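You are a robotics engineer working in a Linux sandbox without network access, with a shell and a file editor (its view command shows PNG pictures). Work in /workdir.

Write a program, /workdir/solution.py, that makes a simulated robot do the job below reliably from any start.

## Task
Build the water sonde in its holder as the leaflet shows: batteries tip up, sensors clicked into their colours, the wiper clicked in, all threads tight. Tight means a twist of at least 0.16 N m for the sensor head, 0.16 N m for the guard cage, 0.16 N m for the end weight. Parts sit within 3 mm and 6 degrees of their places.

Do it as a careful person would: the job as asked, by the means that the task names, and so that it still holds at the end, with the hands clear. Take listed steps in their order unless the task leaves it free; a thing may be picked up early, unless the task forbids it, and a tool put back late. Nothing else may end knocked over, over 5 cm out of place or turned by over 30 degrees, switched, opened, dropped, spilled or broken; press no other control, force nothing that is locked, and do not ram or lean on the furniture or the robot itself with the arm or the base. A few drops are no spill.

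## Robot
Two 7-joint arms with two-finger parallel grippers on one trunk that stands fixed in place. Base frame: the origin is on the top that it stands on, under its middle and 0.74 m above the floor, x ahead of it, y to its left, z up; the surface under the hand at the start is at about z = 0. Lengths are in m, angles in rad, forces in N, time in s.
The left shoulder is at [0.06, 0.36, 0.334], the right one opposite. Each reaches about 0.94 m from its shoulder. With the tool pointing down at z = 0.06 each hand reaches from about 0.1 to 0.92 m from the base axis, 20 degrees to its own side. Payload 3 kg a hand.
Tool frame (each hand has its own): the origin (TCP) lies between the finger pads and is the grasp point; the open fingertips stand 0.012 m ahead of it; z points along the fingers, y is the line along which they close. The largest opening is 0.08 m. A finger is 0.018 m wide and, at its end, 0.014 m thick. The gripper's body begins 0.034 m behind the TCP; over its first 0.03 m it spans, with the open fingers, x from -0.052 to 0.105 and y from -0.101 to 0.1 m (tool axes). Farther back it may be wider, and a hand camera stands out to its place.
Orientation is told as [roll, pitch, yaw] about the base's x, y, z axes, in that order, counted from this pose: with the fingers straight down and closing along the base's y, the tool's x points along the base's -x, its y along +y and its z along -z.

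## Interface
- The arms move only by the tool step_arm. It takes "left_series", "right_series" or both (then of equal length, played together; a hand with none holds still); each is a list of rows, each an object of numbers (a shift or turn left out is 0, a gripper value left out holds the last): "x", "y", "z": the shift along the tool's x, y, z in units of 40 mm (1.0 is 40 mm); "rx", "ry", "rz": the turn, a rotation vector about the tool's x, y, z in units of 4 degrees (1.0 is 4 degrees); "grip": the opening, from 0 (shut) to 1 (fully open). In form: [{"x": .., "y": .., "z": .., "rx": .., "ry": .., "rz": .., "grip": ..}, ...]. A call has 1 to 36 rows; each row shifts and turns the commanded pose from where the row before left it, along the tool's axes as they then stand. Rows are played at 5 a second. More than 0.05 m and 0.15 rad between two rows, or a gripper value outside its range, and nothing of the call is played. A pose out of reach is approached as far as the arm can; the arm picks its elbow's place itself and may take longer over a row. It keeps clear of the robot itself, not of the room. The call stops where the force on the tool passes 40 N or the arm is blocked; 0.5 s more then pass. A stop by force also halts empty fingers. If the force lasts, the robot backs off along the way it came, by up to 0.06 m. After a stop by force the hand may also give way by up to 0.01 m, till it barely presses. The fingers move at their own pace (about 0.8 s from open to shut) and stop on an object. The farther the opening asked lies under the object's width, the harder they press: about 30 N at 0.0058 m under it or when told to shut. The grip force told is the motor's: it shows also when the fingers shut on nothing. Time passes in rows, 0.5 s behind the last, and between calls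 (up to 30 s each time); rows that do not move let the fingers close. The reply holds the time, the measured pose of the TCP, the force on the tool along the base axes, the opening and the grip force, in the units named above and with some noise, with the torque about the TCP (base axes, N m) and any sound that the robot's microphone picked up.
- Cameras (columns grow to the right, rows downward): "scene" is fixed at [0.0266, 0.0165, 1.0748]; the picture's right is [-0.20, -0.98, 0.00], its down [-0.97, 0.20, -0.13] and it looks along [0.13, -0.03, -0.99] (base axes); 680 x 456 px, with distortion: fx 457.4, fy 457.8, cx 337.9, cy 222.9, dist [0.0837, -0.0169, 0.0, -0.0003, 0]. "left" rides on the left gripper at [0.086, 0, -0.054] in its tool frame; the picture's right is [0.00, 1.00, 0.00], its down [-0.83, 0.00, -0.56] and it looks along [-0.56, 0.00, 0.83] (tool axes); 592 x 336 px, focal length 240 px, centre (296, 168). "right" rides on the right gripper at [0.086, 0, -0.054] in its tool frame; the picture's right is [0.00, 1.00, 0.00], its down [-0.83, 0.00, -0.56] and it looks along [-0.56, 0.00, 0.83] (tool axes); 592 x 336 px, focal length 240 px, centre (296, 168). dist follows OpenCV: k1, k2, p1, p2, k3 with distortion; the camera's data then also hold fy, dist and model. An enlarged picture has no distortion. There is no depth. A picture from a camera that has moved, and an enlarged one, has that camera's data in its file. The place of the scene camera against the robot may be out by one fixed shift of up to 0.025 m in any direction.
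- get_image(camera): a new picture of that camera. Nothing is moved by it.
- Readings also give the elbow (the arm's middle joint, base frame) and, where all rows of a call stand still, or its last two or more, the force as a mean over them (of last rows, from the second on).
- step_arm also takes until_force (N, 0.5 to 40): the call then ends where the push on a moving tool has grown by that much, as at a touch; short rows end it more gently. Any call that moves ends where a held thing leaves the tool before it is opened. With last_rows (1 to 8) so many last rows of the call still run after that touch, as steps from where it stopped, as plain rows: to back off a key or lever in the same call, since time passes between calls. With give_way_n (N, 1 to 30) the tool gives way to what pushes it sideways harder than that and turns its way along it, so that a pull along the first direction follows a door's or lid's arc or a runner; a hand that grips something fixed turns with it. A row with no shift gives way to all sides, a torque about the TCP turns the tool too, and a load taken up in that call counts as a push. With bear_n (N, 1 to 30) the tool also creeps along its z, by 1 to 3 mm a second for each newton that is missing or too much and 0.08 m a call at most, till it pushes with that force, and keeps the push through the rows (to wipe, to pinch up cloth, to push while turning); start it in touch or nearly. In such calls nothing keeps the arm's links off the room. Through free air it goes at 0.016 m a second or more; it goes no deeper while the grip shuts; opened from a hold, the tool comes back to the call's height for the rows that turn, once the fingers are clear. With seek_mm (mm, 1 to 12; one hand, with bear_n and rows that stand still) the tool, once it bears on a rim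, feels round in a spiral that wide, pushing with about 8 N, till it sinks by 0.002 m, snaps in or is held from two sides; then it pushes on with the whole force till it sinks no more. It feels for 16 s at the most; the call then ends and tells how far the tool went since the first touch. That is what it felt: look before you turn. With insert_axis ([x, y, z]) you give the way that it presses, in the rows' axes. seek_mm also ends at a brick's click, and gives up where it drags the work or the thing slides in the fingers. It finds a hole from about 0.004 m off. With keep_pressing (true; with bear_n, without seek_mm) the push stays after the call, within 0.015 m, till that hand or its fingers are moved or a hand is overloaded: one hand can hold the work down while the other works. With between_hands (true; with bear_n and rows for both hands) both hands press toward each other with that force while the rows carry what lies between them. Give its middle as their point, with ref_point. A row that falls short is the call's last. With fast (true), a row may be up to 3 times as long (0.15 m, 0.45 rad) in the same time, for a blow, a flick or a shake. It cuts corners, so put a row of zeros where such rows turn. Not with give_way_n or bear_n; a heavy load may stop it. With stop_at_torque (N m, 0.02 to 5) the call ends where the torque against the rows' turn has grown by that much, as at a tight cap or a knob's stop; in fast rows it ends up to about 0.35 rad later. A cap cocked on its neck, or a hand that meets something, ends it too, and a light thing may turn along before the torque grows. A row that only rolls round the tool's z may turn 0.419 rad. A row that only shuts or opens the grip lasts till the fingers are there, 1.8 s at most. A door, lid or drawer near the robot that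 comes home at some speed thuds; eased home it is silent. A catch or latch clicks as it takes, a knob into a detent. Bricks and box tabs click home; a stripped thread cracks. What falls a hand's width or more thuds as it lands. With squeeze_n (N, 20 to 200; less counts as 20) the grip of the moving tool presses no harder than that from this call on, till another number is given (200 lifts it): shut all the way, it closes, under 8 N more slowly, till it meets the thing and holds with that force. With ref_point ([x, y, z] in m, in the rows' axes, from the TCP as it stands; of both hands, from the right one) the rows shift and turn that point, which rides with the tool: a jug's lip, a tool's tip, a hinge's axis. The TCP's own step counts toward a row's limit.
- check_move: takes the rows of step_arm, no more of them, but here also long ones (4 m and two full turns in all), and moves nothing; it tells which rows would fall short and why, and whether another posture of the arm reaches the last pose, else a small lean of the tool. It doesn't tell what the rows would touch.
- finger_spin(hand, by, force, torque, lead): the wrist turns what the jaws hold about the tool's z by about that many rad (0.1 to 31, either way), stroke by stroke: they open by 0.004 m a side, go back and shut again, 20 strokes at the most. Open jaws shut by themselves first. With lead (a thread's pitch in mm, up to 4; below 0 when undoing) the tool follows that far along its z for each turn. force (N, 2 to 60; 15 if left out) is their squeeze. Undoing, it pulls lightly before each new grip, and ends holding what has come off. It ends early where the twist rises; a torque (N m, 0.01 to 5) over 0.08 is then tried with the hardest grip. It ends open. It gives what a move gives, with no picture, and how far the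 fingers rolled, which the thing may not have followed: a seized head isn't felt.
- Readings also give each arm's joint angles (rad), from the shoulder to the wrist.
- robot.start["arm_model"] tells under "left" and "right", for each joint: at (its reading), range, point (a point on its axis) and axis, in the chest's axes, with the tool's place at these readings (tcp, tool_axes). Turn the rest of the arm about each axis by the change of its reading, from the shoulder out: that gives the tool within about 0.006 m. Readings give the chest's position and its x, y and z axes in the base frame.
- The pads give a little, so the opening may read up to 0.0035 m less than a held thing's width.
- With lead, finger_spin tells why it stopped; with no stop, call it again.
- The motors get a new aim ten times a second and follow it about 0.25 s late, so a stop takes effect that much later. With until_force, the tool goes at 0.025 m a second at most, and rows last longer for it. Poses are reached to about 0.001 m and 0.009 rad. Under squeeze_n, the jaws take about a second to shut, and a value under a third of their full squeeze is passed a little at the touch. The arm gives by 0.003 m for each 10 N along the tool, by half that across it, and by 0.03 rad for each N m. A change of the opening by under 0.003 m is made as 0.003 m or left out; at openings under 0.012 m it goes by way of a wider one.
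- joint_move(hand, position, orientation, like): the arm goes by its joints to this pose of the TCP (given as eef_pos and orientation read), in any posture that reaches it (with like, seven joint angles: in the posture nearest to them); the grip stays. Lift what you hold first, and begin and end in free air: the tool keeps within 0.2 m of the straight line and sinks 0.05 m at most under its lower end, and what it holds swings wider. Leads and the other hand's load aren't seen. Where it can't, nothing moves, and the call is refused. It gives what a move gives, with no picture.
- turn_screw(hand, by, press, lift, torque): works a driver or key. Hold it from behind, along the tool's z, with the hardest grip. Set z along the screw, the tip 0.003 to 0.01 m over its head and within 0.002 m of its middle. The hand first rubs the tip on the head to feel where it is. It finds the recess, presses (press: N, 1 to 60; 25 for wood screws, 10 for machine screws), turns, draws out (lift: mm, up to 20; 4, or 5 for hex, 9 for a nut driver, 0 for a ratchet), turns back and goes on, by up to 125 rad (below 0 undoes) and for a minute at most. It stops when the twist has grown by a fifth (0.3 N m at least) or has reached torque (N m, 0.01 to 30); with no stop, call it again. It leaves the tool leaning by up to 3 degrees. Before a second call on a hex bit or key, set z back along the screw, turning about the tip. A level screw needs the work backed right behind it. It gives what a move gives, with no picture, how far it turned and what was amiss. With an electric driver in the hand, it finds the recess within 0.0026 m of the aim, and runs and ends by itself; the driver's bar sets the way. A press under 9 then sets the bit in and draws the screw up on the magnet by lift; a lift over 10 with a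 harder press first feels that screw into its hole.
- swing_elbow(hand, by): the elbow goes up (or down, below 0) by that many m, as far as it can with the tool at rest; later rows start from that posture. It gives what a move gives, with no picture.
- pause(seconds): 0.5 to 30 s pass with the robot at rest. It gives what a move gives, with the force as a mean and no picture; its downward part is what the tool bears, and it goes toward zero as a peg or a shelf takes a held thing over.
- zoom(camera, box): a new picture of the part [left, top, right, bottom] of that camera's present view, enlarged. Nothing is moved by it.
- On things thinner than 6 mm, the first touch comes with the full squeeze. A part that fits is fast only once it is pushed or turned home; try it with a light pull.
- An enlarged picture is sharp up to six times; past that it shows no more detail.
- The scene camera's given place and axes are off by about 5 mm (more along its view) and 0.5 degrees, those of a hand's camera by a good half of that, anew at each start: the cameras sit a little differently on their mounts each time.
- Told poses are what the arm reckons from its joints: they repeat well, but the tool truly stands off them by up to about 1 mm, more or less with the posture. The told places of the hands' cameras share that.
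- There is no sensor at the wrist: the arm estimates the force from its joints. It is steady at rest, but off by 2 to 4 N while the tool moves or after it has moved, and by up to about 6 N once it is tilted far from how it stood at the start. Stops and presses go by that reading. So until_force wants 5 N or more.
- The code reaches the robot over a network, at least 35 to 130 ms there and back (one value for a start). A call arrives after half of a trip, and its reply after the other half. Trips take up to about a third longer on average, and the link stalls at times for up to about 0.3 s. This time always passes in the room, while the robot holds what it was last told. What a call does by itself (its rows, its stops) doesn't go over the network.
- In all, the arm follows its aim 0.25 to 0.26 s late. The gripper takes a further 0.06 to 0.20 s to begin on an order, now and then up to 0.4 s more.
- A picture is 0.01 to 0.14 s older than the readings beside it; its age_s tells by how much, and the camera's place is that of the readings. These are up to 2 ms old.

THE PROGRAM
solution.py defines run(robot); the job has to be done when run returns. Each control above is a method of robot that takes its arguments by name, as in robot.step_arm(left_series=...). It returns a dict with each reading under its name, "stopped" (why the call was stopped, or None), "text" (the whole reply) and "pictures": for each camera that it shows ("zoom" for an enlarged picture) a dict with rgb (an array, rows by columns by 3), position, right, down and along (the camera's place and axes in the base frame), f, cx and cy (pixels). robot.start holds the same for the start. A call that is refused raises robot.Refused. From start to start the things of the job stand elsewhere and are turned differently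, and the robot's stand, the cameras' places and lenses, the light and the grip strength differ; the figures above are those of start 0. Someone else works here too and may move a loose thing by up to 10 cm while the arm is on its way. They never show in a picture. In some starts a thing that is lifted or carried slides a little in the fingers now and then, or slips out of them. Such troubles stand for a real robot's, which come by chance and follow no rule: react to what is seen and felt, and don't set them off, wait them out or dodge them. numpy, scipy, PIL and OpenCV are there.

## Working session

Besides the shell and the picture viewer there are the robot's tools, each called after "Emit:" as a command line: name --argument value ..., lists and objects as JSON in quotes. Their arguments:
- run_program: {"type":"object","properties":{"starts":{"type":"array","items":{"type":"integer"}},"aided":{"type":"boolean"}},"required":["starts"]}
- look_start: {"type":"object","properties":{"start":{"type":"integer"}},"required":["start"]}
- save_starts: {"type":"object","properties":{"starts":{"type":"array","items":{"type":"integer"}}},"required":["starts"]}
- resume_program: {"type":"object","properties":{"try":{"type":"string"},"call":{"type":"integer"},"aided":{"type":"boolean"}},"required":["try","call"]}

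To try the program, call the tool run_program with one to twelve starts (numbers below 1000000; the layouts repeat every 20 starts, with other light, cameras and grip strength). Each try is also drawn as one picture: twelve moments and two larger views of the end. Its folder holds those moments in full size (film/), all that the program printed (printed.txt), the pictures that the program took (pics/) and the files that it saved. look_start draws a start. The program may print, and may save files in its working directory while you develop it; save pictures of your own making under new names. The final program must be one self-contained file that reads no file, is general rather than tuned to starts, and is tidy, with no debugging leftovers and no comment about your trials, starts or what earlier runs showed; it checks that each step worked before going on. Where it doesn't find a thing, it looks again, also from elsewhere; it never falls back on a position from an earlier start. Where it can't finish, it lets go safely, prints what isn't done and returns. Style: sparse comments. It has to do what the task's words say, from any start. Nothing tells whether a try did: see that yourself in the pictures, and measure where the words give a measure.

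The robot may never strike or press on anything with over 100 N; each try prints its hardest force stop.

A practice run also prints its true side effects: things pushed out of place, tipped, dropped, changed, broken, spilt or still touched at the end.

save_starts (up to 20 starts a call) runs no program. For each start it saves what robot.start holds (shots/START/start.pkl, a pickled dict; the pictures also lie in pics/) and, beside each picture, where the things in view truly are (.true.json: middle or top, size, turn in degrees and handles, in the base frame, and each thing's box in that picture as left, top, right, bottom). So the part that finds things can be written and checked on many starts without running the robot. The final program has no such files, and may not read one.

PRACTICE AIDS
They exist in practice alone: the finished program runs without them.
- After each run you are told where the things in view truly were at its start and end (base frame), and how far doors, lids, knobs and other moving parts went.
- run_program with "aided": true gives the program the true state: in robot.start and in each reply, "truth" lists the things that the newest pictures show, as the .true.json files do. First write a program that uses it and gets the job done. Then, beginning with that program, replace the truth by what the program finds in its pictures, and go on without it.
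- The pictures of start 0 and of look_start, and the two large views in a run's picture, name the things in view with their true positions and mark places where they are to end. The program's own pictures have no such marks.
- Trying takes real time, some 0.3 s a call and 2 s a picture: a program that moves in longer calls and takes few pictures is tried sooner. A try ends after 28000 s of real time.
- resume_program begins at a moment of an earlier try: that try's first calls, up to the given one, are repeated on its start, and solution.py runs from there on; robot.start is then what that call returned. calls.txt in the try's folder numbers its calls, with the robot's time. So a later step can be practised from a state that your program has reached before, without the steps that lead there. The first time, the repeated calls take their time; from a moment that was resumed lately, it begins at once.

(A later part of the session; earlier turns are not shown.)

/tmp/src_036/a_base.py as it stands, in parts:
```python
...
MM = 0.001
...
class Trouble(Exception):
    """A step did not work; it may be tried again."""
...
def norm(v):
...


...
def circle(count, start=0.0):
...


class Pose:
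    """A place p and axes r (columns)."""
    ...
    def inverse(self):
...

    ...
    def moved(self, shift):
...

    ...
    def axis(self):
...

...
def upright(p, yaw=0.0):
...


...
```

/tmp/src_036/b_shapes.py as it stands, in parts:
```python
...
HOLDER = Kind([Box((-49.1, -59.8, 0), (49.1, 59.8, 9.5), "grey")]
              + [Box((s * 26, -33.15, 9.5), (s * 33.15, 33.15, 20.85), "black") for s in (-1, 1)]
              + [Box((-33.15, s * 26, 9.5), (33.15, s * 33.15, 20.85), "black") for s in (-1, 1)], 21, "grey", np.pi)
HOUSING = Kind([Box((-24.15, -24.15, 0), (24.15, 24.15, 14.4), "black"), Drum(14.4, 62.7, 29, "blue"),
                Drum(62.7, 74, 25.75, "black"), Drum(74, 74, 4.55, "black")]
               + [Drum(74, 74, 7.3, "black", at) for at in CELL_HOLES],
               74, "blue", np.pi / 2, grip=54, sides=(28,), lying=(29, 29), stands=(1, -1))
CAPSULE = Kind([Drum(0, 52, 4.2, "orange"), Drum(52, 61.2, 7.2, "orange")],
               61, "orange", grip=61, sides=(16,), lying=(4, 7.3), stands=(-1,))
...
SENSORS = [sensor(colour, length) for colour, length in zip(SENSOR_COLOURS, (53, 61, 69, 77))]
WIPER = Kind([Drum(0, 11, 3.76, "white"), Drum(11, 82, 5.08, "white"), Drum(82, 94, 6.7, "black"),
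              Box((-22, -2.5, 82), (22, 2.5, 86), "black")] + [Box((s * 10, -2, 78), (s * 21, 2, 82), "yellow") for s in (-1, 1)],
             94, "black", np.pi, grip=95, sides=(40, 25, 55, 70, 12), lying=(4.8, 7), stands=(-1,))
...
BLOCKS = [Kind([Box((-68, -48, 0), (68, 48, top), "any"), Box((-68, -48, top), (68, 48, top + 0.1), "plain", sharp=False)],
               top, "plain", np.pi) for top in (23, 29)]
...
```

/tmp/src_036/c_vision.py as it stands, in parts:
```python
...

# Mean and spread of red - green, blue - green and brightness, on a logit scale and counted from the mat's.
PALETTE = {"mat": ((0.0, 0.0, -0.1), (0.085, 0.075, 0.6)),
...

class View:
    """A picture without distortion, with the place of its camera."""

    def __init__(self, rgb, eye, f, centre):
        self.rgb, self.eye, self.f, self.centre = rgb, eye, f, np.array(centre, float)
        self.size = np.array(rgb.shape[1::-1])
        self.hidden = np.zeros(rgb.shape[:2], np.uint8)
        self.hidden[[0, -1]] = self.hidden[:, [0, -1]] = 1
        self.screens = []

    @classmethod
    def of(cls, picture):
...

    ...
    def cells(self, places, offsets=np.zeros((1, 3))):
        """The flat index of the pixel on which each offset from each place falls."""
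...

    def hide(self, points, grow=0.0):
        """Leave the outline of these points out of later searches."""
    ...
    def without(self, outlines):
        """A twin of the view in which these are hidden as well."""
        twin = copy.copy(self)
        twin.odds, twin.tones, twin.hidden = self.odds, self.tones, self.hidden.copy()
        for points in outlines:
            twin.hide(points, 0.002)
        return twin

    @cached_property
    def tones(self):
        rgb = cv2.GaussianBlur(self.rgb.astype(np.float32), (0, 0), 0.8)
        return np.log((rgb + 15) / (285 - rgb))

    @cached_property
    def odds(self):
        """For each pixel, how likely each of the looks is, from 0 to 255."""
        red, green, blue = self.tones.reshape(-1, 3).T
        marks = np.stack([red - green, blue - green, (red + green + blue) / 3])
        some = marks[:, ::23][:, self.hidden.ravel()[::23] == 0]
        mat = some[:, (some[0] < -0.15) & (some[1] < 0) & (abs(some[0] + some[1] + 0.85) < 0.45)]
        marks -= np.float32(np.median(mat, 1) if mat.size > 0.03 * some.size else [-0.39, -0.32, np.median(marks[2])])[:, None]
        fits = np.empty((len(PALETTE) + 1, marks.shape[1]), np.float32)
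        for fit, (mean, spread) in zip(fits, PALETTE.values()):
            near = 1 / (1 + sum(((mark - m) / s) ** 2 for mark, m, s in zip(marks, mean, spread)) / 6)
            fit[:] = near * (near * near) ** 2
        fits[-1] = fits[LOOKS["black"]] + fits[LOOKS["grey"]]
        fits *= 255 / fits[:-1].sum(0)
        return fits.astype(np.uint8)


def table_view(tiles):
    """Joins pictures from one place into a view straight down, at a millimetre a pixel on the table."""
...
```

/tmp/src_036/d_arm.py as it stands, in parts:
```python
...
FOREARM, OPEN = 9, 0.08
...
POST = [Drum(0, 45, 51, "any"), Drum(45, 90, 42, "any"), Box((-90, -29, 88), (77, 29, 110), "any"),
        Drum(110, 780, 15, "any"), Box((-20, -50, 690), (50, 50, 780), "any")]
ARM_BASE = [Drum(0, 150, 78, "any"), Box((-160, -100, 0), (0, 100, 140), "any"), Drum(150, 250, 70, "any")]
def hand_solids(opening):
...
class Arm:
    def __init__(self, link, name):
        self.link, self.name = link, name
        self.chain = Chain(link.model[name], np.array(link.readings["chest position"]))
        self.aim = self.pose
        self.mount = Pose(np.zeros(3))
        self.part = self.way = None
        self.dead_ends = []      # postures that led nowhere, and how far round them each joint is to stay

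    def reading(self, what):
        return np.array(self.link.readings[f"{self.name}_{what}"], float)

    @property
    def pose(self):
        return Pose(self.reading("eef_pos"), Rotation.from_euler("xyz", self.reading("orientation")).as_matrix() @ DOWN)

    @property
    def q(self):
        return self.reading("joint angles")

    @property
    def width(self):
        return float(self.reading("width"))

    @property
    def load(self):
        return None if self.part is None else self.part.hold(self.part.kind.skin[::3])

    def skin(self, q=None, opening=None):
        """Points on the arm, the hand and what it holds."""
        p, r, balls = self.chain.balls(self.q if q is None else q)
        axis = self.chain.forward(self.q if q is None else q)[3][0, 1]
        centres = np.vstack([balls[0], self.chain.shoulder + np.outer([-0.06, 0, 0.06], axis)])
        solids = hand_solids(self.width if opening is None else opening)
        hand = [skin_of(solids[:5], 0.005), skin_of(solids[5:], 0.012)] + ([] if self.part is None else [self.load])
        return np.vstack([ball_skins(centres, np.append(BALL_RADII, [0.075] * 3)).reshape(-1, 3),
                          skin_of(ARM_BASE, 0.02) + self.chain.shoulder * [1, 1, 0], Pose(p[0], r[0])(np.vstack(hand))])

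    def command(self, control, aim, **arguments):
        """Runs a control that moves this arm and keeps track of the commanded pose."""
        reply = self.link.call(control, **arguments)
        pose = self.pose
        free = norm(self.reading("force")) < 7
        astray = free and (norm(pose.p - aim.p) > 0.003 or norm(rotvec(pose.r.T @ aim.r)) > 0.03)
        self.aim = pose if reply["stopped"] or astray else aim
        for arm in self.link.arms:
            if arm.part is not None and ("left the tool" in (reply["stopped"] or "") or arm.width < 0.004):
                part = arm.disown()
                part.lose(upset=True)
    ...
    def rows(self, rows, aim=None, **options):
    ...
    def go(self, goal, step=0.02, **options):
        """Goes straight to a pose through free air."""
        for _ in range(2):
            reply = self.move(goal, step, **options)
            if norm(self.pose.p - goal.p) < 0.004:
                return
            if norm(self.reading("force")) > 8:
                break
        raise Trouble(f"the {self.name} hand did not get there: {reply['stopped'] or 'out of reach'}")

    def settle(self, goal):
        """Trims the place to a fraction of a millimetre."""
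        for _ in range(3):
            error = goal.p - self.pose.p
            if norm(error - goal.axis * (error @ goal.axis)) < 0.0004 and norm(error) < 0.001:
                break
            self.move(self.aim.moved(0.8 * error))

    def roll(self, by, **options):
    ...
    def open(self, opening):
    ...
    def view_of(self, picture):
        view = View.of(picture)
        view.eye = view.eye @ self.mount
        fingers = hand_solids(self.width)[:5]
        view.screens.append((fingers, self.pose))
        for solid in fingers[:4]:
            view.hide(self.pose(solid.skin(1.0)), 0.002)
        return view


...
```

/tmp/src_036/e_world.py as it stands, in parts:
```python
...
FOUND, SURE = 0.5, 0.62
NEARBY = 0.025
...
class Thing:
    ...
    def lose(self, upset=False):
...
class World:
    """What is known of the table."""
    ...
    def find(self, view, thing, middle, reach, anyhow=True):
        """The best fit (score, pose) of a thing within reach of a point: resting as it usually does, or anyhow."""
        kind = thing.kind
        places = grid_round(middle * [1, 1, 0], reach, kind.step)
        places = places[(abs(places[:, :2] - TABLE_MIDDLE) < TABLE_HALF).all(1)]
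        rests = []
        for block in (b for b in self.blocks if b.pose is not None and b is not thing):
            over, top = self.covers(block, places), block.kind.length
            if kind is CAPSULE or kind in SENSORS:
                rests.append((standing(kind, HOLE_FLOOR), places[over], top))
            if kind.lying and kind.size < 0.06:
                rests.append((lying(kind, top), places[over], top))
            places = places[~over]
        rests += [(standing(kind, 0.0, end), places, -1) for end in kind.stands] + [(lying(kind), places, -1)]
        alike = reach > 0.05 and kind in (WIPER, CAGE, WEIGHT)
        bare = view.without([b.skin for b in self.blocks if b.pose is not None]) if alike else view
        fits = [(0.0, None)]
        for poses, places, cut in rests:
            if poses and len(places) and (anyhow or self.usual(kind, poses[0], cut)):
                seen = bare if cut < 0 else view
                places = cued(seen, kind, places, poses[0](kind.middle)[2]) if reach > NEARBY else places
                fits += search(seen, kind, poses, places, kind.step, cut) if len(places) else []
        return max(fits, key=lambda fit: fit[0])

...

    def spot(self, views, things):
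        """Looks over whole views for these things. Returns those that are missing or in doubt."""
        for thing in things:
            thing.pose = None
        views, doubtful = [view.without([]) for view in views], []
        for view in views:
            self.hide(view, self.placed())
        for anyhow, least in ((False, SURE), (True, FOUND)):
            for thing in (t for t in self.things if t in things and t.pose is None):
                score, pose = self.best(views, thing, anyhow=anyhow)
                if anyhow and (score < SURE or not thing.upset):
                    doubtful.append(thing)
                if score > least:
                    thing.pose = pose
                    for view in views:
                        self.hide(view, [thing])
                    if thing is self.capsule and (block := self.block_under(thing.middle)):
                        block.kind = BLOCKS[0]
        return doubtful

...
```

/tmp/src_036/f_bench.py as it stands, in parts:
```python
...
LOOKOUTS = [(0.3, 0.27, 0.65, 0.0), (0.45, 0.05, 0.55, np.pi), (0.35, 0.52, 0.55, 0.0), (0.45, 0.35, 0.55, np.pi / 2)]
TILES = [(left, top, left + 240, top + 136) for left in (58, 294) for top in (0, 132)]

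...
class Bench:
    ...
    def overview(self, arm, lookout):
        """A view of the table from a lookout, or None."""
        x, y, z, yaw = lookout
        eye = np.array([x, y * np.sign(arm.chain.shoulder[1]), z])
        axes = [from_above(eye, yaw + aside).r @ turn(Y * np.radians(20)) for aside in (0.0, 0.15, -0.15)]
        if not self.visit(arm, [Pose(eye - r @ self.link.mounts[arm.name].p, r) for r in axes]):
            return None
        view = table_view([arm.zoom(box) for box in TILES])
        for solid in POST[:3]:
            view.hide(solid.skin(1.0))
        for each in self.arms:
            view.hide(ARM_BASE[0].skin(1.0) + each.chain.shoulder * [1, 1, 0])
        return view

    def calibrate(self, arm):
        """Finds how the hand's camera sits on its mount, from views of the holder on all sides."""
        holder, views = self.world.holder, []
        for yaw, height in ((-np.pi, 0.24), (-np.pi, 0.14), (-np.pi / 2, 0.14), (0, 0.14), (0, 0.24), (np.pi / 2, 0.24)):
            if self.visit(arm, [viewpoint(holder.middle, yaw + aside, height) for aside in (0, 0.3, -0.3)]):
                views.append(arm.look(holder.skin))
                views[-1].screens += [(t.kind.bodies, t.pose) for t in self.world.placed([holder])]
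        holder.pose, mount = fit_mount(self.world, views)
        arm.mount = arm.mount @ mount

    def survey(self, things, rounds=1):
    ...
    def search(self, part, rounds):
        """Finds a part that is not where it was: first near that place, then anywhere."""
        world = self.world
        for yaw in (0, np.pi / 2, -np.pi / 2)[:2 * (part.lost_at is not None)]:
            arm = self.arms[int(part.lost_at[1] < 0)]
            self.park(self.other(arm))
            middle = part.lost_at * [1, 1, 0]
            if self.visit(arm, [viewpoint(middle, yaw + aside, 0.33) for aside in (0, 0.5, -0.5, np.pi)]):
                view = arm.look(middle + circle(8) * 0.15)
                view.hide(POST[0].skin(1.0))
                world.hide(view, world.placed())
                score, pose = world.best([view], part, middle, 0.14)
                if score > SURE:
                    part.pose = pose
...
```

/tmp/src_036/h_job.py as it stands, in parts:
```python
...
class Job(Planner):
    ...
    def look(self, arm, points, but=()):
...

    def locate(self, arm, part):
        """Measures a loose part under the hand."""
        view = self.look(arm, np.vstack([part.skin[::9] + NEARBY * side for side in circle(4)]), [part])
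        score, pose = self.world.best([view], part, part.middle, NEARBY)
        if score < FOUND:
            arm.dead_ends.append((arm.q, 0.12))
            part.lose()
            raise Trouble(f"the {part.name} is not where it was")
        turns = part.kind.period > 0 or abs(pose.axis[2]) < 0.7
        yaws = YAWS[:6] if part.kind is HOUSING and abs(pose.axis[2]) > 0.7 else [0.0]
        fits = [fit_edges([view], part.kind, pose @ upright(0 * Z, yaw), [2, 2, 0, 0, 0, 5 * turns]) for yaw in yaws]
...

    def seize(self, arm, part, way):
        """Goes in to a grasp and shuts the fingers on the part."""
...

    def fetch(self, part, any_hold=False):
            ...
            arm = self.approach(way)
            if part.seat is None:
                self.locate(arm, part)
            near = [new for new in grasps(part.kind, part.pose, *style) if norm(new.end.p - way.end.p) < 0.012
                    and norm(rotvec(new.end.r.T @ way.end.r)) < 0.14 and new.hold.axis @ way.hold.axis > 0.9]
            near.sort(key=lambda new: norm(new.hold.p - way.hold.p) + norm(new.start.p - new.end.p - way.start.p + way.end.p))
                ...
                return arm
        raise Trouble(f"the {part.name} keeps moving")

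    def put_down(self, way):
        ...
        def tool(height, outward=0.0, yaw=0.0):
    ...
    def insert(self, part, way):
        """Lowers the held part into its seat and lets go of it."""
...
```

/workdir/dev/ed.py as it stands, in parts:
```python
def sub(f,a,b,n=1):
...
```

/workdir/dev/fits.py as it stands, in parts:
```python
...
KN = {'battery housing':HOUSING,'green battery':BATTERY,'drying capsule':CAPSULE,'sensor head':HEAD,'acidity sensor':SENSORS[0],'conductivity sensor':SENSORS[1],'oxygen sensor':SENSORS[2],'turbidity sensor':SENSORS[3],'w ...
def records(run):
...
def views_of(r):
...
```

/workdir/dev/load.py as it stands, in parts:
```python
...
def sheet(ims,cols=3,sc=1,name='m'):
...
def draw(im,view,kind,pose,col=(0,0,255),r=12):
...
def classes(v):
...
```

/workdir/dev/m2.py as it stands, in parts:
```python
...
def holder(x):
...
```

```bash
cd /workdir && cat > dev/c5.py <<'E'
exec(open('/workdir/dev/fits.py').read())
runs=sorted(r.split('/')[-1] for p in sys.argv[1:] for r in glob.glob('/workdir/runs/'+p)); E=[]
for run in runs:
    cal=[r for r in records(run) if r['kind']=='holder' and len(r['views'])>2]
    for hand,r in zip(('left','right'),cal):
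        pose=Pose(*r['after']); cols=[]
        for v in views_of(r):
            pts=pose(np.array([[x,y,9.5] for x in (-42,42) for y in np.linspace(-52,52,9)])*MM)
            c=v.rgb.reshape(-1,3)[v.cells(pts)[:,0]]+1.; cols.append(c[c.max(1)<250])
        c=np.vstack(cols); g=np.log(np.median(c/c[:,1:2],0))
        p=cv2.GaussianBlur(cv2.imread(f'/workdir/runs/{run}/pics/000_{hand}.png'),(0,0),1)[::4,::4,::-1].reshape(-1,3)+1.
        L=np.log(p/p[:,1:2]); m=abs(L.sum(1)+0.33)<0.17
        E.append([*(np.median(L[m],0)-g)[[0,2]],m.mean()])
E=np.array(E); print(np.median(E,0),E.std(0),E.min(0),E.max(0))
E
python3 dev/c5.py '033*' '034*' '035*' '036*'
```

```text
[-0.21 -0.18  0.38] [0.03 0.03 0.11] [-0.25 -0.28  0.  ] [-0.03 -0.11  0.55]
```

```bash
cd /workdir && python3 - <<'E'
import sys; sys.path.insert(0,'dev')
from ed import sub
f='src/c_vision.py'
s=open(f).read()
a=s.index('# Mean and spread'); b=s.index('LOOKS =')
s=s[:a]+'''# Mean and spread of red - green, blue - green and of the brightness over the mat's, on a logit scale.
PALETTE = {"mat": ((-0.36, -0.3, -0.1), (0.085, 0.075, 0.6)),
           "black": ((0.0, 0.03, -1.7), (0.14, 0.14, 0.65)),
           "grey": ((0.0, -0.02, 0.55), (0.11, 0.12, 0.7)),
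           "blue": ((-0.7, 0.85, -1.1), (0.3, 0.35, 0.8)),
           "green": ((-1.06, -0.79, -1.1), (0.3, 0.25, 0.8)),
           "red": ((1.45, -0.03, -0.8), (0.55, 0.14, 0.8)),
           "yellow": ((0.21, -1.36, 0.0), (0.14, 0.5, 0.9)),
           "orange": ((0.98, -1.11, 0.05), (0.35, 0.35, 0.9))}
MAT_TINT = np.array([0.82, 1.0, 0.85])
'''+s[b:]
open(f,'w').write(s)
sub(f,'''

class View:
''','''

def logit(rgb):
    return np.log((rgb + 15) / (285 - rgb))


def tint(pixels):
    """The typical ratio of red, green and blue to green among the pixels that are not overexposed."""
    pixels = pixels[pixels.max(1) < 250] + 1.0
    return np.median(pixels / pixels[:, 1:2], 0) if len(pixels) > 20 else np.ones(3)


class View:
''')
sub(f,'''        self.screens = []
''','''        self.screens, self.tint = [], np.ones(3)
''')
s=open(f).read()
a=s.index('    @cached_property\n    def tones'); b=s.index('        fits[-1] =')
s=s[:a]+'''    @property
    def smooth(self):
        return cv2.GaussianBlur(self.rgb.astype(np.float32), (0, 0), 0.8)

    @cached_property
    def tones(self):
        return logit(self.smooth)

    def tint_of_mat(self):
        """The camera's colour cast, roughly, from a view that is mostly mat."""
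        pixels = self.smooth[self.hidden == 0][::23] + 1
        return tint(pixels[abs(pixels.prod(1) / pixels[:, 1] ** 3 - MAT_TINT.prod()) < 0.14]) / MAT_TINT

    @cached_property
    def odds(self):
        """For each pixel, how likely each of the looks is, from 0 to 255."""
        gains = np.float32(self.tint.mean() / self.tint)
        red, green, blue = logit(np.minimum(self.smooth * gains, 255 * gains.min())).reshape(-1, 3).T
        marks = np.stack([red - green, blue - green, (red + green + blue) / 3])
        some, means = marks[:, ::23][:, self.hidden.ravel()[::23] == 0], np.float32([mean for mean, _ in PALETTE.values()])
        mat = some[:, (abs(some[:2] - means[0, :2, None]) < 0.2).all(0)]
        if mat.size > 0.03 * some.size:
            means[0, :2] = np.median(mat[:2], 1)
        means[:, 2] += np.median(mat[2] if mat.size > 0.03 * some.size else marks[2])
        fits = np.empty((len(PALETTE) + 1, marks.shape[1]), np.float32)
        for fit, mean, (_, spread) in zip(fits, means, PALETTE.values()):
            near = 1 / (1 + sum(((mark - m) / s) ** 2 for mark, m, s in zip(marks, mean, spread)) / 6)
            fit[:] = near * (near * near) ** 2
'''+s[b:]
open(f,'w').write(s)

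f='src/d_arm.py'
sub(f,'''        self.mount = Pose(np.zeros(3))
''','''        self.mount, self.tint = Pose(np.zeros(3)), None
''')
sub(f,'''        view.eye = view.eye @ self.mount
''','''        view.eye = view.eye @ self.mount
        if self.tint is not None:
            view.tint = self.tint
''')
sub(f,'''        for _ in range(3):
            if abs(self.width - opening) < 0.0025:
                return
            self.rows([{"grip": float(np.clip(opening / OPEN, 0, 1))}, {"x": 0.0}], squeeze_n=200)
        raise Trouble(f"the {self.name} fingers are stuck")
''','''        for _ in range(2):
            if abs(self.width - opening) > 0.0025:
                self.rows([{"grip": float(np.clip(opening / OPEN, 0, 1))}, {"x": 0.0}], squeeze_n=200)
        if abs(self.width - min(opening, OPEN)) > 0.0045:
            raise Trouble(f"the {self.name} fingers are stuck")
''')
f='src/f_bench.py'
sub(f,'''        for solid in POST[:3]:
            view.hide(solid.skin(1.0))
''','''        view.tint = arm.tint = view.tint_of_mat() if arm.tint is None else arm.tint
        for solid in POST[:3]:
            view.hide(solid.skin(1.0))
''')
sub(f,'''        arm.mount = arm.mount @ mount
''','''        plate = holder.pose(PLATE)
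        arm.mount, arm.tint = arm.mount @ mount, tint(np.vstack([view.rgb.reshape(-1, 3)[view.cells(plate)[:, 0]] for view in views]))
''')
sub(f,'''TILES = [''','''PLATE = np.array([[x, y, 9.5] for x in (-42, 42) for y in np.linspace(-52, 52, 20)]) * MM    # points on the holder's neutral grey
TILES = [''')
sub(f,'"""Finds how the hand\'s camera sits on its mount, from views of the holder on all sides."""','"""Finds how the hand\'s camera sits on its mount, and its colour cast, from views of the holder on all sides."""')
E
cat > dev/replay.py <<'E'
# offline replay helpers on recorded runs
exec(open('/workdir/dev/fits.py').read())
import json,re
def run_list(pats): return sorted(r.split('/')[-1] for p in pats for r in glob.glob('/workdir/runs/'+p))
class Rec:
    def __init__(s,run,cast=(1,1,1),gain=1.0):
        s.run=run; s.k=np.float32(cast)*gain
        s.pics=sorted(glob.glob(f"/workdir/runs/{run}/pics/*_zoom.png"),key=lambda p:int(p.split('/')[-1].split('_')[0]))
        s.meta=[json.load(open(p[:-4]+'.json')) for p in s.pics]
        s.R=records(run); s.cal=[r for r in s.R if r['kind']=='holder' and len(r['views'])>2][:2]
        s.mount={}; s.tint={}
        for h,r in zip(HANDS_,s.cal):
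            n=len(r['views']); s.mount[h]=s.raw(r['pic']-1).eye.inverse()@Pose(*r['views'][-1][:2])
            vs=views_of(r); pl=Pose(*r['after'])(np.array([[x, y, 9.5] for x in (-42, 42) for y in np.linspace(-52, 52, 20)]) * MM)
            s.tint[h]=tint(np.vstack([s.paint(v.rgb).reshape(-1,3)[v.cells(pl)[:,0]] for v in vs])) if 'tint' in globals() else None
        n=int(run.split('start')[1])%20; T={}
        for f in glob.glob(f'/workdir/shots/{n}/pics/*.true.json'):
            for t in json.load(open(f))['things']: T[t['name'],tuple(np.round(t['centre'],2))]=t
        s.truth=list(T.values()); s.log=open(f'/workdir/runs/{run}/log.txt').read().splitlines()
    def paint(s,rgb):
        if (s.k==1).all(): return rgb
        return np.where(rgb==255,255,np.clip(rgb*s.k+0.5,0,255)).astype('u1')
    def raw(s,i): return View.of(dict(s.meta[i],rgb=s.paint(cv2.imread(s.pics[i])[...,::-1].copy())))
    def view(s,i,hand,calibrated=True,width=0.08):
        v=s.raw(i); tool=v.eye@CAM.inverse()
        if calibrated: v.eye=v.eye@s.mount[hand]; v.tint=s.tint[hand]
        f=hand_solids(width)[:5]; v.screens.append((f,tool))
        for so in f[:4]: v.hide(tool(so.skin(1.0)),0.002)
        return v
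    def overviews(s):
        i=0; out=[]
        while i+3<len(s.meta):
            if all(norm(np.array(s.meta[i+k]['position'])-s.meta[i]['position'])<0.002 for k in range(4)) and s.meta[i]['position'][2]>0.5:
                out.append((i,'left' if s.meta[i]['position'][1]>0 else 'right')); i+=4
            else: i+=1
        return out
    def table(s,i,hand,calibrated=True):
        v=table_view([s.view(i+k,hand,calibrated) for k in range(4)])
        if 'tint' in globals(): v.tint=s.tint[hand] if calibrated else v.tint_of_mat()
        for so in POST[:3]: v.hide(so.skin(1.0))
        for y in (0.36,-0.36): v.hide(ARM_BASE[0].skin(1.0)+[0.06,y,0])
        return v
HANDS_=('left','right')
CAM=Pose(np.array([0.086,0,-0.054]),Rotation.from_matrix(np.array([[0,1,0],[-0.83,0,-0.56],[-0.56,0,0.83]]).T).as_matrix())
NAMES={'battery':'green battery','red sensor':'acidity sensor','yellow sensor':'conductivity sensor','green sensor':'oxygen sensor','white sensor':'turbidity sensor'}
E
cat > dev/b1.py <<'E'
# survey benchmark: first round only
exec(open('/workdir/dev/replay.py').read())
for run in run_list(sys.argv[1:]):
    r=Rec(run); ov=r.overviews(); w=World(); sc={}
    best=w.best
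    def spy(views,t,*a,**k):
        x=best(views,t,*a,**k); sc[t]=x[0]; return x
    w.best=spy
    vs=[r.table(i,h,False) for i,h in ov[:2]]; te=[np.round(np.log(v.tint/r.tint[h])[[0,2]],2).tolist() for v,(i,h) in zip(vs,ov)]
    d=w.spot(vs,[w.leaflet,w.holder]); hp=Pose(*r.cal[1]['after'])
    out=f"{run[:3]} {run[9:]} te {np.abs(te).max():.2f} leaf {sc[w.leaflet]:.2f} hold {sc[w.holder]:.2f}"+('' if w.holder.pose and norm(w.holder.pose.p-hp.p)<0.015 else ' HOLDER WRONG'); w.holder.pose=hp
    k=[j for j,(i,h) in enumerate(ov) if i>=r.cal[1]['pic']][0]
    vs=[r.table(i,h) for i,h in ov[k:k+2]]; d=w.spot(vs,[t for t in w.things if t is not w.holder])
    for t in w.things[2:]:
        T=[x for x in r.truth if x['name'].endswith(NAMES.get(t.name,t.name))]
        e=None if t.pose is None else min([norm((t.middle-x['centre'])[:2]) for x in T],default=-1)
        if t.pose is None: out+=f' | {t.name} none {sc[t]:.2f}'
        elif e>0.012 and T and not (t.name in('block','battery') and len(T)<(2 if t.name=='block' else 4)): out+=f' | {t.name} WRONG {sc[t]:.2f} {e*1e3:.0f}'+'?'*(t in d)
        elif sc[t]<0.68: out+=f' | {t.name} {sc[t]:.2f}'
    print(out,flush=True)
E
(python3 dev/b1.py '033*' '034*' > /tmp/b1a.txt 2>&1 &  python3 dev/b1.py '035*' '036*' > /tmp/b1b.txt 2>&1; wait); cat /tmp/b1a.txt /tmp/b1b.txt | cut -c1-200
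```

```text
033 100 te 0.02 leaf 0.89 hold 0.88 | sensor head none 0.47 | guard cage none 0.47 | wiper 0.65
033 102 te 0.04 leaf 0.96 hold 0.91
033 103 te 0.02 leaf 0.85 hold 0.91
033 104 te 0.03 leaf 0.69 hold 0.86
033 105 te 0.02 leaf 0.75 hold 0.93 | wiper 0.66
033 106 te 0.01 leaf 0.92 hold 0.90 | sensor head 0.66 | wiper 0.53
033 107 te 0.07 leaf 0.71 hold 0.73
033 108 te 0.01 leaf 0.91 hold 0.92 | guard cage 0.61 | wiper 0.61
033 110 te 0.06 leaf 0.79 hold 0.88
033 111 te 0.02 leaf 0.80 hold 0.94 | green sensor 0.65
034 102 te 0.04 leaf 0.95 hold 0.90
034 105 te 0.02 leaf 0.75 hold 0.93 | wiper 0.65
034 106 te 0.01 leaf 0.92 hold 0.90 | sensor head 0.66 | wiper 0.58
034 111 te 0.02 leaf 0.80 hold 0.93 | green sensor 0.66
034 112 te 0.04 leaf 0.82 hold 0.91
034 113 te 0.02 leaf 0.95 hold 0.91 | block 0.63
034 114 te 0.08 leaf 0.42 hold 0.88
034 115 te 0.03 leaf 0.95 hold 0.90 | sensor head 0.66
034 116 te 0.04 leaf 0.75 hold 0.89 | battery none 0.50
034 117 te 0.01 leaf 0.85 hold 0.93 | guard cage 0.50 | battery 0.63 | battery none 0.00
034 118 te 0.05 leaf 0.70 hold 0.84
034 119 te 0.08 leaf 0.85 hold 0.87
035 105 te 0.02 leaf 0.76 hold 0.91 | guard cage 0.67
035 111 te 0.02 leaf 0.81 hold 0.93 | white sensor WRONG 0.63 513
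035 113 te 0.02 leaf 0.95 hold 0.92 | block 0.54
035 116 te 0.04 leaf 0.79 hold 0.90 | battery none 0.41
035 117 te 0.01 leaf 0.83 hold 0.93 | guard cage 0.55 | battery none 0.00
035 121 te 0.07 leaf 0.58 hold 0.87 | battery none 0.33
035 122 te 0.01 leaf 0.96 hold 0.91 | block 0.65
035 129 te 0.03 leaf 0.78 hold 0.89 | battery none 0.00 | wiper 0.57
036 111 te 0.01 leaf 0.80 hold 0.94 | green sensor 0.67
036 201 te 0.06 leaf 0.76 hold 0.91 | battery none 0.38
036 202 te 0.04 leaf 0.97 hold 0.90 | sensor head 0.64 | end weight 0.65 | green sensor 0.67
036 203 te 0.01 leaf 0.83 hold 0.93
036 204 te 0.04 leaf 0.85 hold 0.90 | end weight 0.63
036 206 te 0.01 leaf 0.91 hold 0.92 | wiper 0.52
036 207 te 0.05 leaf 0.67 hold 0.79 | wiper 0.68
036 208 te 0.03 leaf 0.96 hold 0.87
036 210 te 0.04 leaf 0.83 hold 0.90
036 213 te 0.02 leaf 0.96 hold 0.92 | block 0.55
036 215 te 0.01 leaf 0.94 hold 0.91 | sensor head 0.66 | battery 0.63 | battery 0.56 | wiper 0.66
036 219 te 0.05 leaf 0.82 hold 0.87
```

```bash
cd /workdir && grep -h "best leaflet" runs/03[3-6]*/log.txt | awk '{print $5}' | sort | head -12 | tr '\n' ' '; cat > dev/b2.py <<'E'
exec(open('/workdir/dev/replay.py').read())
ims=[]
for a in sys.argv[1:]:
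    run,k,cal=a.split(':'); r=Rec(run); i,h=r.overviews()[int(k)]; v=r.table(i,h,cal=='1'); v.odds
    c=classes(v); c[v.hidden>0]//=2; ims+=[v.rgb[...,::-1][20:880],c[20:880]]
sheet(ims,2,0.6)
E
python3 dev/b2.py 034_start114:0:0 036_start213:3:1 && echo ok
```

```text
0.71 0.71 0.72 0.75 0.78 0.79 0.79 0.81 0.81 0.82 0.82 0.82 ok
```

View /workdir/v/m.png

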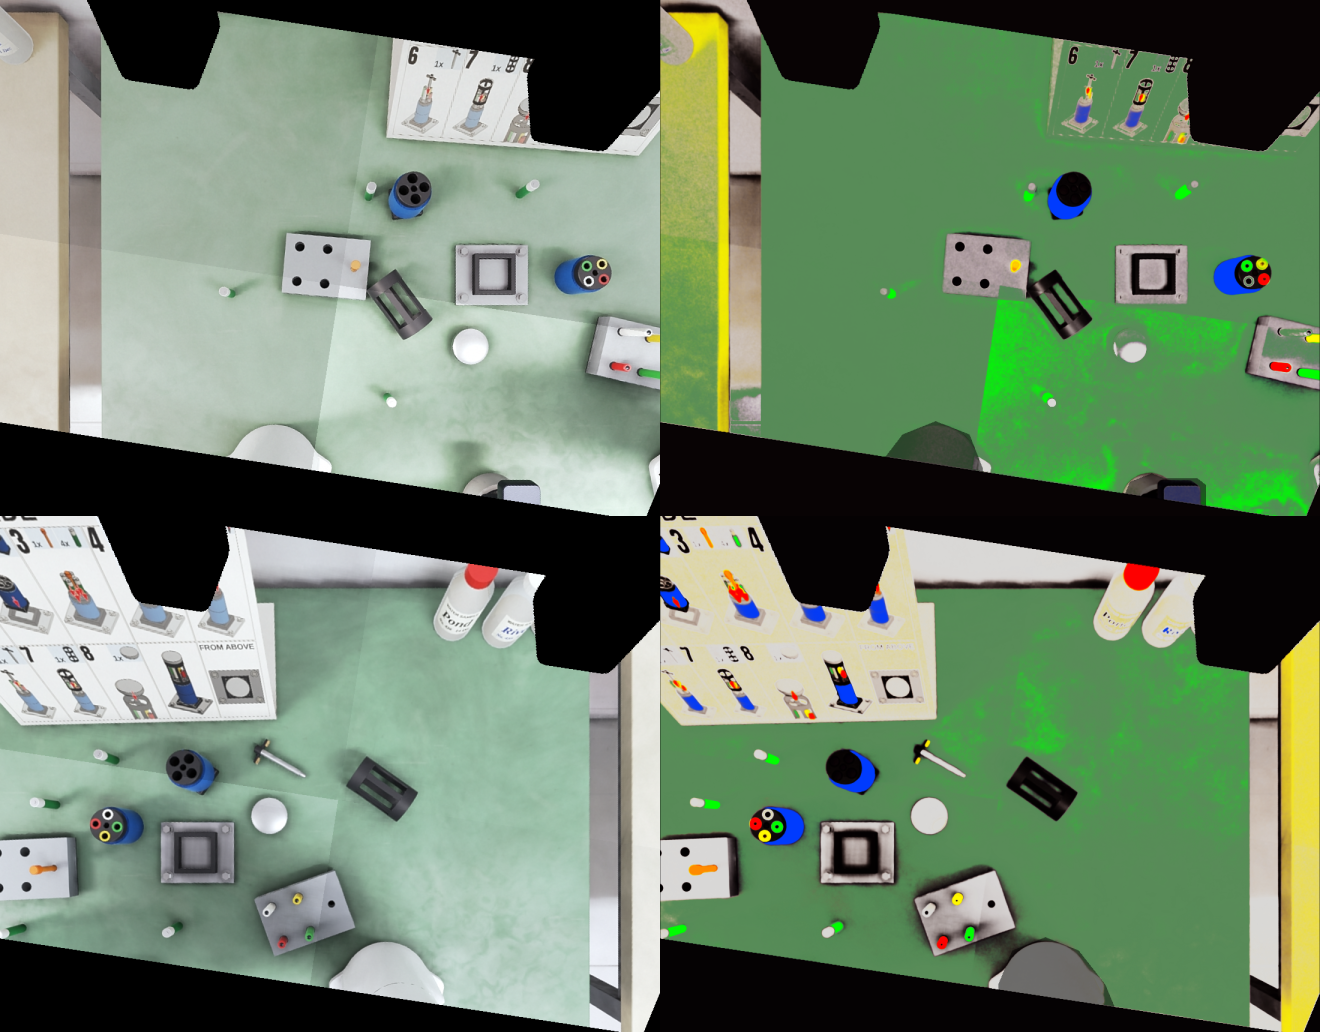

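```bash
cd /workdir && cat > dev/c6.py <<'E'
exec(open('/workdir/dev/replay.py').read())
import os
if not os.path.exists('/tmp/px.pkl'):
    P=[]
    for run in run_list(['033*','034*','035*','036*']):
        r=Rec(run)
        for i,h in r.overviews()[:2]:
            v=table_view([r.view(i+k,h,False) for k in range(4)]); P.append((run,v.smooth[v.hidden==0][::23],r.tint[h]))
    pickle.dump(P,open('/tmp/px.pkl','wb'))
P=pickle.load(open('/tmp/px.pkl','rb'))
def a(px):
    px=px[(px.min(1)>60)&(px.max(1)<250)]; ratio=px/px[:,1:2]
    return np.median(ratio[ratio.prod(1)>0.97],0)
def b(px):
    px=px[(px.min(1)>60)&(px.max(1)<250)]; ratio=px/px[:,1:2]; p=ratio.prod(1)
    return np.median(ratio[p>np.percentile(p,85)],0)
def c(px):
    px=px[(px.min(1)>60)&(px.max(1)<250)]; ratio=px/px[:,1:2]; p=ratio.prod(1)
    return np.median(ratio[p>1.25*np.percentile(p,30)],0)
for f in (a,b,c):
    E=np.array([np.log(f(px)/t)[[0,2]] for _,px,t in P]); print(np.round([np.median(E,0),E.std(0),E.min(0),E.max(0)],3).tolist())
print(np.sort([t.prod() for _,_,t in P])[[0,1,2,42,-3,-2,-1]])
E
python3 dev/c6.py
```

```text
[[0.004, -0.028], [0.009, 0.016], [-0.016, -0.07], [0.04, 0.001]]
[[0.002, -0.017], [0.005, 0.008], [-0.011, -0.043], [0.023, -0.004]]
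[[0.004, -0.037], [0.011, 0.017], [-0.016, -0.079], [0.059, -0.005]]
[0.99 0.99 0.99 1.03 1.09 1.09 1.1 ]
```

```bash
cd /workdir && python3 - <<'E'
import sys; sys.path.insert(0,'dev')
from ed import sub
f='src/c_vision.py'
s=open(f).read()
a=s.index('def tint(pixels)'); b=s.index('class View:')
s=s[:a]+s[b:]
a=s.index('    def tint_of_mat'); b=s.index('    @cached_property\n    def odds')
s=s[:a]+'''    def own_tint(self):
        """The camera's colour cast, from a view of the table, where the least green pixels show white and grey things."""
        pixels = self.smooth[self.hidden == 0][::23]
        pixels = pixels[(pixels.min(1) > 30) & (pixels.max(1) < 250)]
        ratios = pixels / pixels[:, 1:2]
        return np.median(ratios[ratios.prod(1) >= np.percentile(ratios.prod(1), 85)], 0)

'''+s[b:]
s=s.replace('MAT_TINT = np.array([0.82, 1.0, 0.85])\n','')
s=s.replace('"mat": ((-0.36, -0.3,','"mat": ((-0.37, -0.26,').replace('"black": ((0.0, 0.03,','"black": ((0.0, 0.05,').replace('"grey": ((0.0, -0.02,','"grey": ((0.0, 0.01,').replace('(-0.7, 0.85,','(-0.7, 0.88,').replace('(-1.06, -0.79,','(-1.06, -0.77,').replace('(1.45, -0.03,','(1.45, -0.01,').replace('(0.21, -1.36,','(0.21, -1.34,').replace('(0.98, -1.11,','(0.98, -1.09,')
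open(f,'w').write(s)
f='src/f_bench.py'
sub(f,'view.tint_of_mat()','view.own_tint()')
sub(f,'''        plate = holder.pose(PLATE)
        arm.mount, arm.tint = arm.mount @ mount, tint(np.vstack([view.rgb.reshape(-1, 3)[view.cells(plate)[:, 0]] for view in views]))
''','''        arm.mount = arm.mount @ mount
''')
sub(f,'''PLATE = np.array([[x, y, 9.5] for x in (-42, 42) for y in np.linspace(-52, 52, 20)]) * MM    # points on the holder's neutral grey
''','')
sub(f,'"""Finds how the hand\'s camera sits on its mount, and its colour cast, from views of the holder on all sides."""','"""Finds how the hand\'s camera sits on its mount, from views of the holder on all sides."""')
f='src/e_world.py'
sub(f,'''            if kind is CAPSULE or kind in SENSORS:
''','''            if kind is CAPSULE or kind in SENSORS and block.kind is not BLOCKS[0]:
''')
f='dev/replay.py'
s=open(f).read()
a=s.index("            vs=views_of(r); pl="); b=s.index("        n=int(run.split")
s=s[:a]+'''        for i,h in s.overviews()[:2]: s.tint[h]=table_view([s.view(i+k,h,False) for k in range(4)]).own_tint()
'''+s[b:]
s=s.replace("if 'tint' in globals(): v.tint=s.tint[hand] if calibrated else v.tint_of_mat()","v.tint=s.tint[hand]")
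open(f,'w').write(s)
sub('dev/b1.py'," te {np.abs(te).max():.2f}","")
E
(python3 dev/b1.py '033*' '034*' > /tmp/b1a.txt 2>&1 &  python3 dev/b1.py '035*' '036*' > /tmp/b1b.txt 2>&1; wait); cat /tmp/b1a.txt /tmp/b1b.txt | awk '{if ($4<0.8 || $6<0.85 || NF>6) print}' | cut -c1-200
```

```text
033 100 leaf 0.90 hold 0.88 | sensor head none 0.47 | guard cage WRONG 0.51 46? | wiper 0.64
033 104 leaf 0.70 hold 0.83
033 105 leaf 0.76 hold 0.93 | wiper 0.66
033 106 leaf 0.92 hold 0.90 | sensor head 0.67 | wiper 0.58
033 107 leaf 0.77 hold 0.85
033 108 leaf 0.92 hold 0.93 | guard cage 0.63 | wiper 0.62
033 111 leaf 0.81 hold 0.94 | green sensor 0.64
034 105 leaf 0.77 hold 0.93 | wiper 0.65
034 106 leaf 0.92 hold 0.90 | wiper 0.59
034 111 leaf 0.81 hold 0.93 | green sensor 0.66
034 113 leaf 0.95 hold 0.93 | block 0.65
034 115 leaf 0.95 hold 0.90 | sensor head 0.67
034 116 leaf 0.85 hold 0.91 | battery 0.51
034 117 leaf 0.85 hold 0.93 | guard cage 0.52 | battery 0.63 | battery none 0.00
034 118 leaf 0.74 hold 0.95
035 105 leaf 0.77 hold 0.92 | wiper 0.68
035 111 leaf 0.81 hold 0.93 | green sensor 0.67
035 113 leaf 0.95 hold 0.94 | block 0.55
035 116 leaf 0.84 hold 0.91 | battery none 0.42
035 117 leaf 0.84 hold 0.93 | guard cage 0.56 | battery none 0.00
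035 121 leaf 0.81 hold 0.89 | battery none 0.33
035 129 leaf 0.89 hold 0.91 | battery none 0.00 | wiper 0.57
036 111 leaf 0.81 hold 0.94 | green sensor 0.67
036 201 leaf 0.72 hold 0.92 | battery none 0.37
036 202 leaf 0.97 hold 0.92 | sensor head 0.64 | end weight 0.66 | green sensor 0.67
036 206 leaf 0.92 hold 0.92 | wiper 0.54
036 207 leaf 0.78 hold 0.83 | wiper 0.68
036 213 leaf 0.96 hold 0.92 | block 0.57
036 215 leaf 0.94 hold 0.91 | sensor head 0.65 | battery 0.66 | battery 0.58 | wiper 0.67
```

```bash
cd /workdir && python3 - <<'E'
import sys; sys.path.insert(0,'dev')
from ed import sub
f='src/h_job.py'
s=open(f).read()
a=s.index('    def locate(self'); b=s.index('    def seize(')
s=s[:a]+'''    def locate(self, arm, part):
        """Measures a loose part under the hand."""
        view = self.look(arm, np.vstack([part.skin[::9] + NEARBY * side for side in circle(4)]), [part])
        if (pose := self.world.measure(view, part)) is None:
            arm.dead_ends.append((arm.q, 0.12))
            part.lose()
            raise Trouble(f"the {part.name} is not where it was")
        part.pose = pose

'''+s[b:]
open(f,'w').write(s)
sub(f,'''        raise Trouble(f"the {part.name} keeps moving")
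''','''        if part.seat is None:
            part.lose()
        raise Trouble(f"the {part.name} keeps moving")
''')
f='src/e_world.py'
sub(f,'''    def spot(self, views''','''    def measure(self, view, part):
        """The pose of a loose part near its last place in a close view, or None unless both colours and edges show it."""
        score, pose = self.best([view], part, part.middle, NEARBY)
        if score < FOUND:
            return None
        kind, stands = part.kind, abs(pose.axis[2]) > 0.7
        slack = [2, 2, 0, 0, 0, 5 * (kind.period > 0 or not stands)]
        guesses = [pose @ upright(0 * Z, yaw) for yaw in np.radians([0, 15, 30, 45, 60, 75] if kind is HOUSING and stands else [0])]
        fits = [fit_edges([view], kind, guess, slack, reach=reach) for guess in guesses for reach in (3, 6)]
        pose, share, _ = max(fits, key=lambda fit: fit[1])
        return pose if share > (0.3 if kind is WIPER else 0.45) else None

    def spot(self, views''')
f='src/f_bench.py'
sub(f,'''        """Finds a part that is not where it was: first near that place, then anywhere."""
        world = self.world
        for yaw in (0, np.pi / 2, -np.pi / 2)[:2 * (part.lost_at is not None)]:
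''','''        """Finds a part that is not where it was: near that place, then anywhere. Every other round it trusts no near find."""
        world = self.world
        for yaw in (0, np.pi / 2) if part.lost_at is not None and rounds % 2 else ():
''')
E
cat > dev/b3.py <<'E'
# close-look benchmark
exec(open('/workdir/dev/replay.py').read())
import os
CAST=eval(os.environ.get('CAST','(1,1,1)')); ONLY=os.environ.get('ONLY',''); rng=np.random.default_rng(1); out=[]
_fe=fit_edges
def fit_edges(*a,**k):
    x=_fe(*a,**k); SH.append(round(x[1],2)); return x
for run in run_list(sys.argv[1:]):
    r=Rec(run,CAST); poses=pickle.load(open(f'/workdir/runs/{run}/world.pkl','rb'))[0]; hand=None; seen=set()
    for a,b in zip(r.log,r.log[1:]):
        if m:=re.search(r'plan_pick .*?(left|right) end',a): hand=m.group(1)
        m=re.search(r'best (.*) (\d\.\d\d) \[',a); n=re.search(r'fit (\d+) ',b)
        if not(m and n and hand) or ONLY not in m.group(1): continue
        rec=next(x for x in r.R if x['pic']==int(n.group(1))); w=World()
        for t,(p,L,nm) in zip(w.things,poses):
            if nm=='block' and p: t.pose=Pose(*p); t.kind=BLOCKS[int(L>0.025)]
        part=next(t for t in w.parts if t.name==m.group(1)); pose=Pose(*rec['after'])
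        T=[x for x in rec['truth'] or [] if KN.get(x['name']) is part.kind]
        if not T: continue
        x=min(T,key=lambda x:norm(pose(part.kind.middle)-x['centre']))
        if norm(pose(part.kind.middle)-x['centre'])>0.006: continue
        v=r.view(rec['pic']-1,hand,width=0.035 if part.kind.slim else 0.078); v.screens=views_of(rec)[0].screens
        part.pose=pose.moved(np.append(rng.normal(0,0.004,2),0)); SH=[]; sc=[]
        best=w.best; w.best=lambda *a,**k:(sc.append(x_:=best(*a,**k)),x_)[1]
        got=w.measure(v,part)
        e=None if got is None else norm((got(part.kind.middle)-x['centre'])[:2])*1e3
        out.append((part.name,sc[0][0],max(SH,default=0),e))
        if e is None or e>2.2 or sc[0][0]<0.62 or max(SH)<(0.42 if part.kind is WIPER else 0.62): print(run,rec['pic'],part.name,f'{sc[0][0]:.2f}',SH[:4],e and round(e,1),flush=True)
for k in sorted({o[0] for o in out}):
    v=np.array([(o[1],o[2],99 if o[3] is None else o[3]) for o in out if o[0]==k]); print(k,len(v),'score',v[:,0].min().round(2),np.median(v[:,0]).round(2),'share',v[:,1].min(),np.median(v[:,1]).round(2),'err',v[:,2].max().round(1),np.median(v[:,2]).round(1))
E
(python3 dev/b3.py '033*' '034*' > /tmp/b1a.txt 2>&1 &  python3 dev/b3.py '035*' '036*' > /tmp/b1b.txt 2>&1; wait); cat /tmp/b1a.txt /tmp/b1b.txt | cut -c1-200
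```

```text
033_start102 54 battery 0.64 [0.32, 0.32] None
033_start102 56 battery 0.63 [0.37, 0.36] None
033_start105 39 battery housing 0.85 [0.52, 0.53] 0.5
battery 92 score 0.63 0.93 share 0.32 0.88 err 99.0 0.8
battery housing 24 score 0.75 0.85 share 0.53 0.86 err 2.0 0.7
drying capsule 22 score 0.94 0.98 share 0.74 0.86 err 1.2 0.6
end weight 16 score 0.81 0.85 share 0.8 0.92 err 1.2 0.6
green sensor 19 score 0.92 0.95 share 0.84 0.89 err 1.8 0.6
guard cage 20 score 0.67 0.78 share 0.66 0.76 err 1.6 0.8
red sensor 19 score 0.92 0.96 share 0.89 0.93 err 1.8 0.7
sensor head 23 score 0.72 0.88 share 0.81 0.86 err 1.4 0.7
white sensor 18 score 0.82 0.91 share 0.92 0.96 err 1.6 0.7
wiper 23 score 0.68 0.78 share 0.42 0.6 err 2.1 1.2
yellow sensor 19 score 0.89 0.92 share 0.92 0.96 err 2.1 0.6
036_start207 66 wiper 0.74 [0.41, 0.41] 2.3
036_start207 71 guard cage 0.66 [0.43, 0.47] 1.6
036_start215 71 wiper 0.76 [0.58, 0.59] 2.2
battery 85 score 0.81 0.93 share 0.78 0.88 err 1.8 0.7
battery housing 22 score 0.75 0.89 share 0.81 0.88 err 1.7 0.7
drying capsule 20 score 0.94 0.98 share 0.74 0.85 err 1.2 0.6
end weight 19 score 0.75 0.85 share 0.79 0.92 err 1.2 0.7
green sensor 20 score 0.9 0.94 share 0.81 0.9 err 1.4 0.5
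guard cage 27 score 0.66 0.82 share 0.47 0.79 err 2.0 0.9
red sensor 20 score 0.91 0.97 share 0.89 0.94 err 1.8 0.6
sensor head 21 score 0.67 0.88 share 0.68 0.85 err 1.6 0.7
white sensor 18 score 0.81 0.92 share 0.89 0.96 err 1.2 0.8
wiper 22 score 0.7 0.77 share 0.41 0.59 err 2.3 1.2
yellow sensor 20 score 0.88 0.93 share 0.91 0.96 err 1.4 0.6
```

```bash
cd /workdir && cat > dev/f17.py <<'E'
exec(open('/workdir/dev/replay.py').read())
ims=[]
for a in sys.argv[1:]:
    run,pic,hand=a.split(':'); r=Rec(run); rec=next(x for x in r.R if x['pic']==int(pic))
    v=views_of(rec)[0]; v.tint=r.tint[{'l':'left','r':'right'}[hand]]; im=v.rgb[...,::-1].copy(); draw(im,v,KN[rec['kind']],Pose(*rec['after'])); ims+=[im,classes(v)]
sheet(ims,2,0.8)
E
grep -B2 "fit 54 " runs/033_start102/log.txt | cut -c1-150; grep -B2 "fit 71 " runs/036_start207/log.txt | cut -c1-150;  grep -B2 -m1 "fit 39 " runs/033_start105/log.txt | cut -c1-150; python3 dev/f17.py 033_start102:54:r 036_start207:71:r 033_start105:39:l
```

```text
[245 444s]   plan_pick battery right end [156.  111.9  16.1] yaw -2 cost 4.06 q [1.  0.3 0.2 2.3 0.6 0.8 0.7](0.0, (0, 32), 0.02) cpu 0.9
[253 462s]   best battery 0.94 [140.8 111.7   7. ] up 0 cpu 0.1
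[253 462s]   fit 54 green battery 0.86 moved [-0.  -0.1  0. ] err [0.8 0.8 0. ] tilt 90.0/90 yaw 87/87
[505 932s]   plan_pick guard cage left end [446.7 -33.4  35.5] yaw -154 cost 1.73 q [ 0.6  0.6  0.1  1.7  0.2  1.4 -2.2](0.0, (20, -30, 0), 0.02) cpu 
[513 953s]   best guard cage 0.71 [358.9 -60.8  29. ] up 0 cpu 0.0
[513 953s]   fit 71 guard cage 0.79 moved [ 1.3 -0.3  0. ] err [ 0.5 -0.4  0. ] tilt 90.0/90 yaw 112/22
[113 190s]   plan_pick battery housing right end [301.3 302.8  37. ] yaw 148 cost 0.60 q [ 1.2  0.7 -0.   1.5  0.   0.9 -1.4](0.0, (0, 0), 0.02) cpu 0
[122 211s]   best battery housing 0.85 [320.7 288.2  29. ] up 0 cpu 0.1
[122 211s]   fit 39 battery housing 0.51 moved [-1.3  0.   0. ] err [-0.3  0.3  0. ] tilt 90.0/90 yaw -128/-128
```

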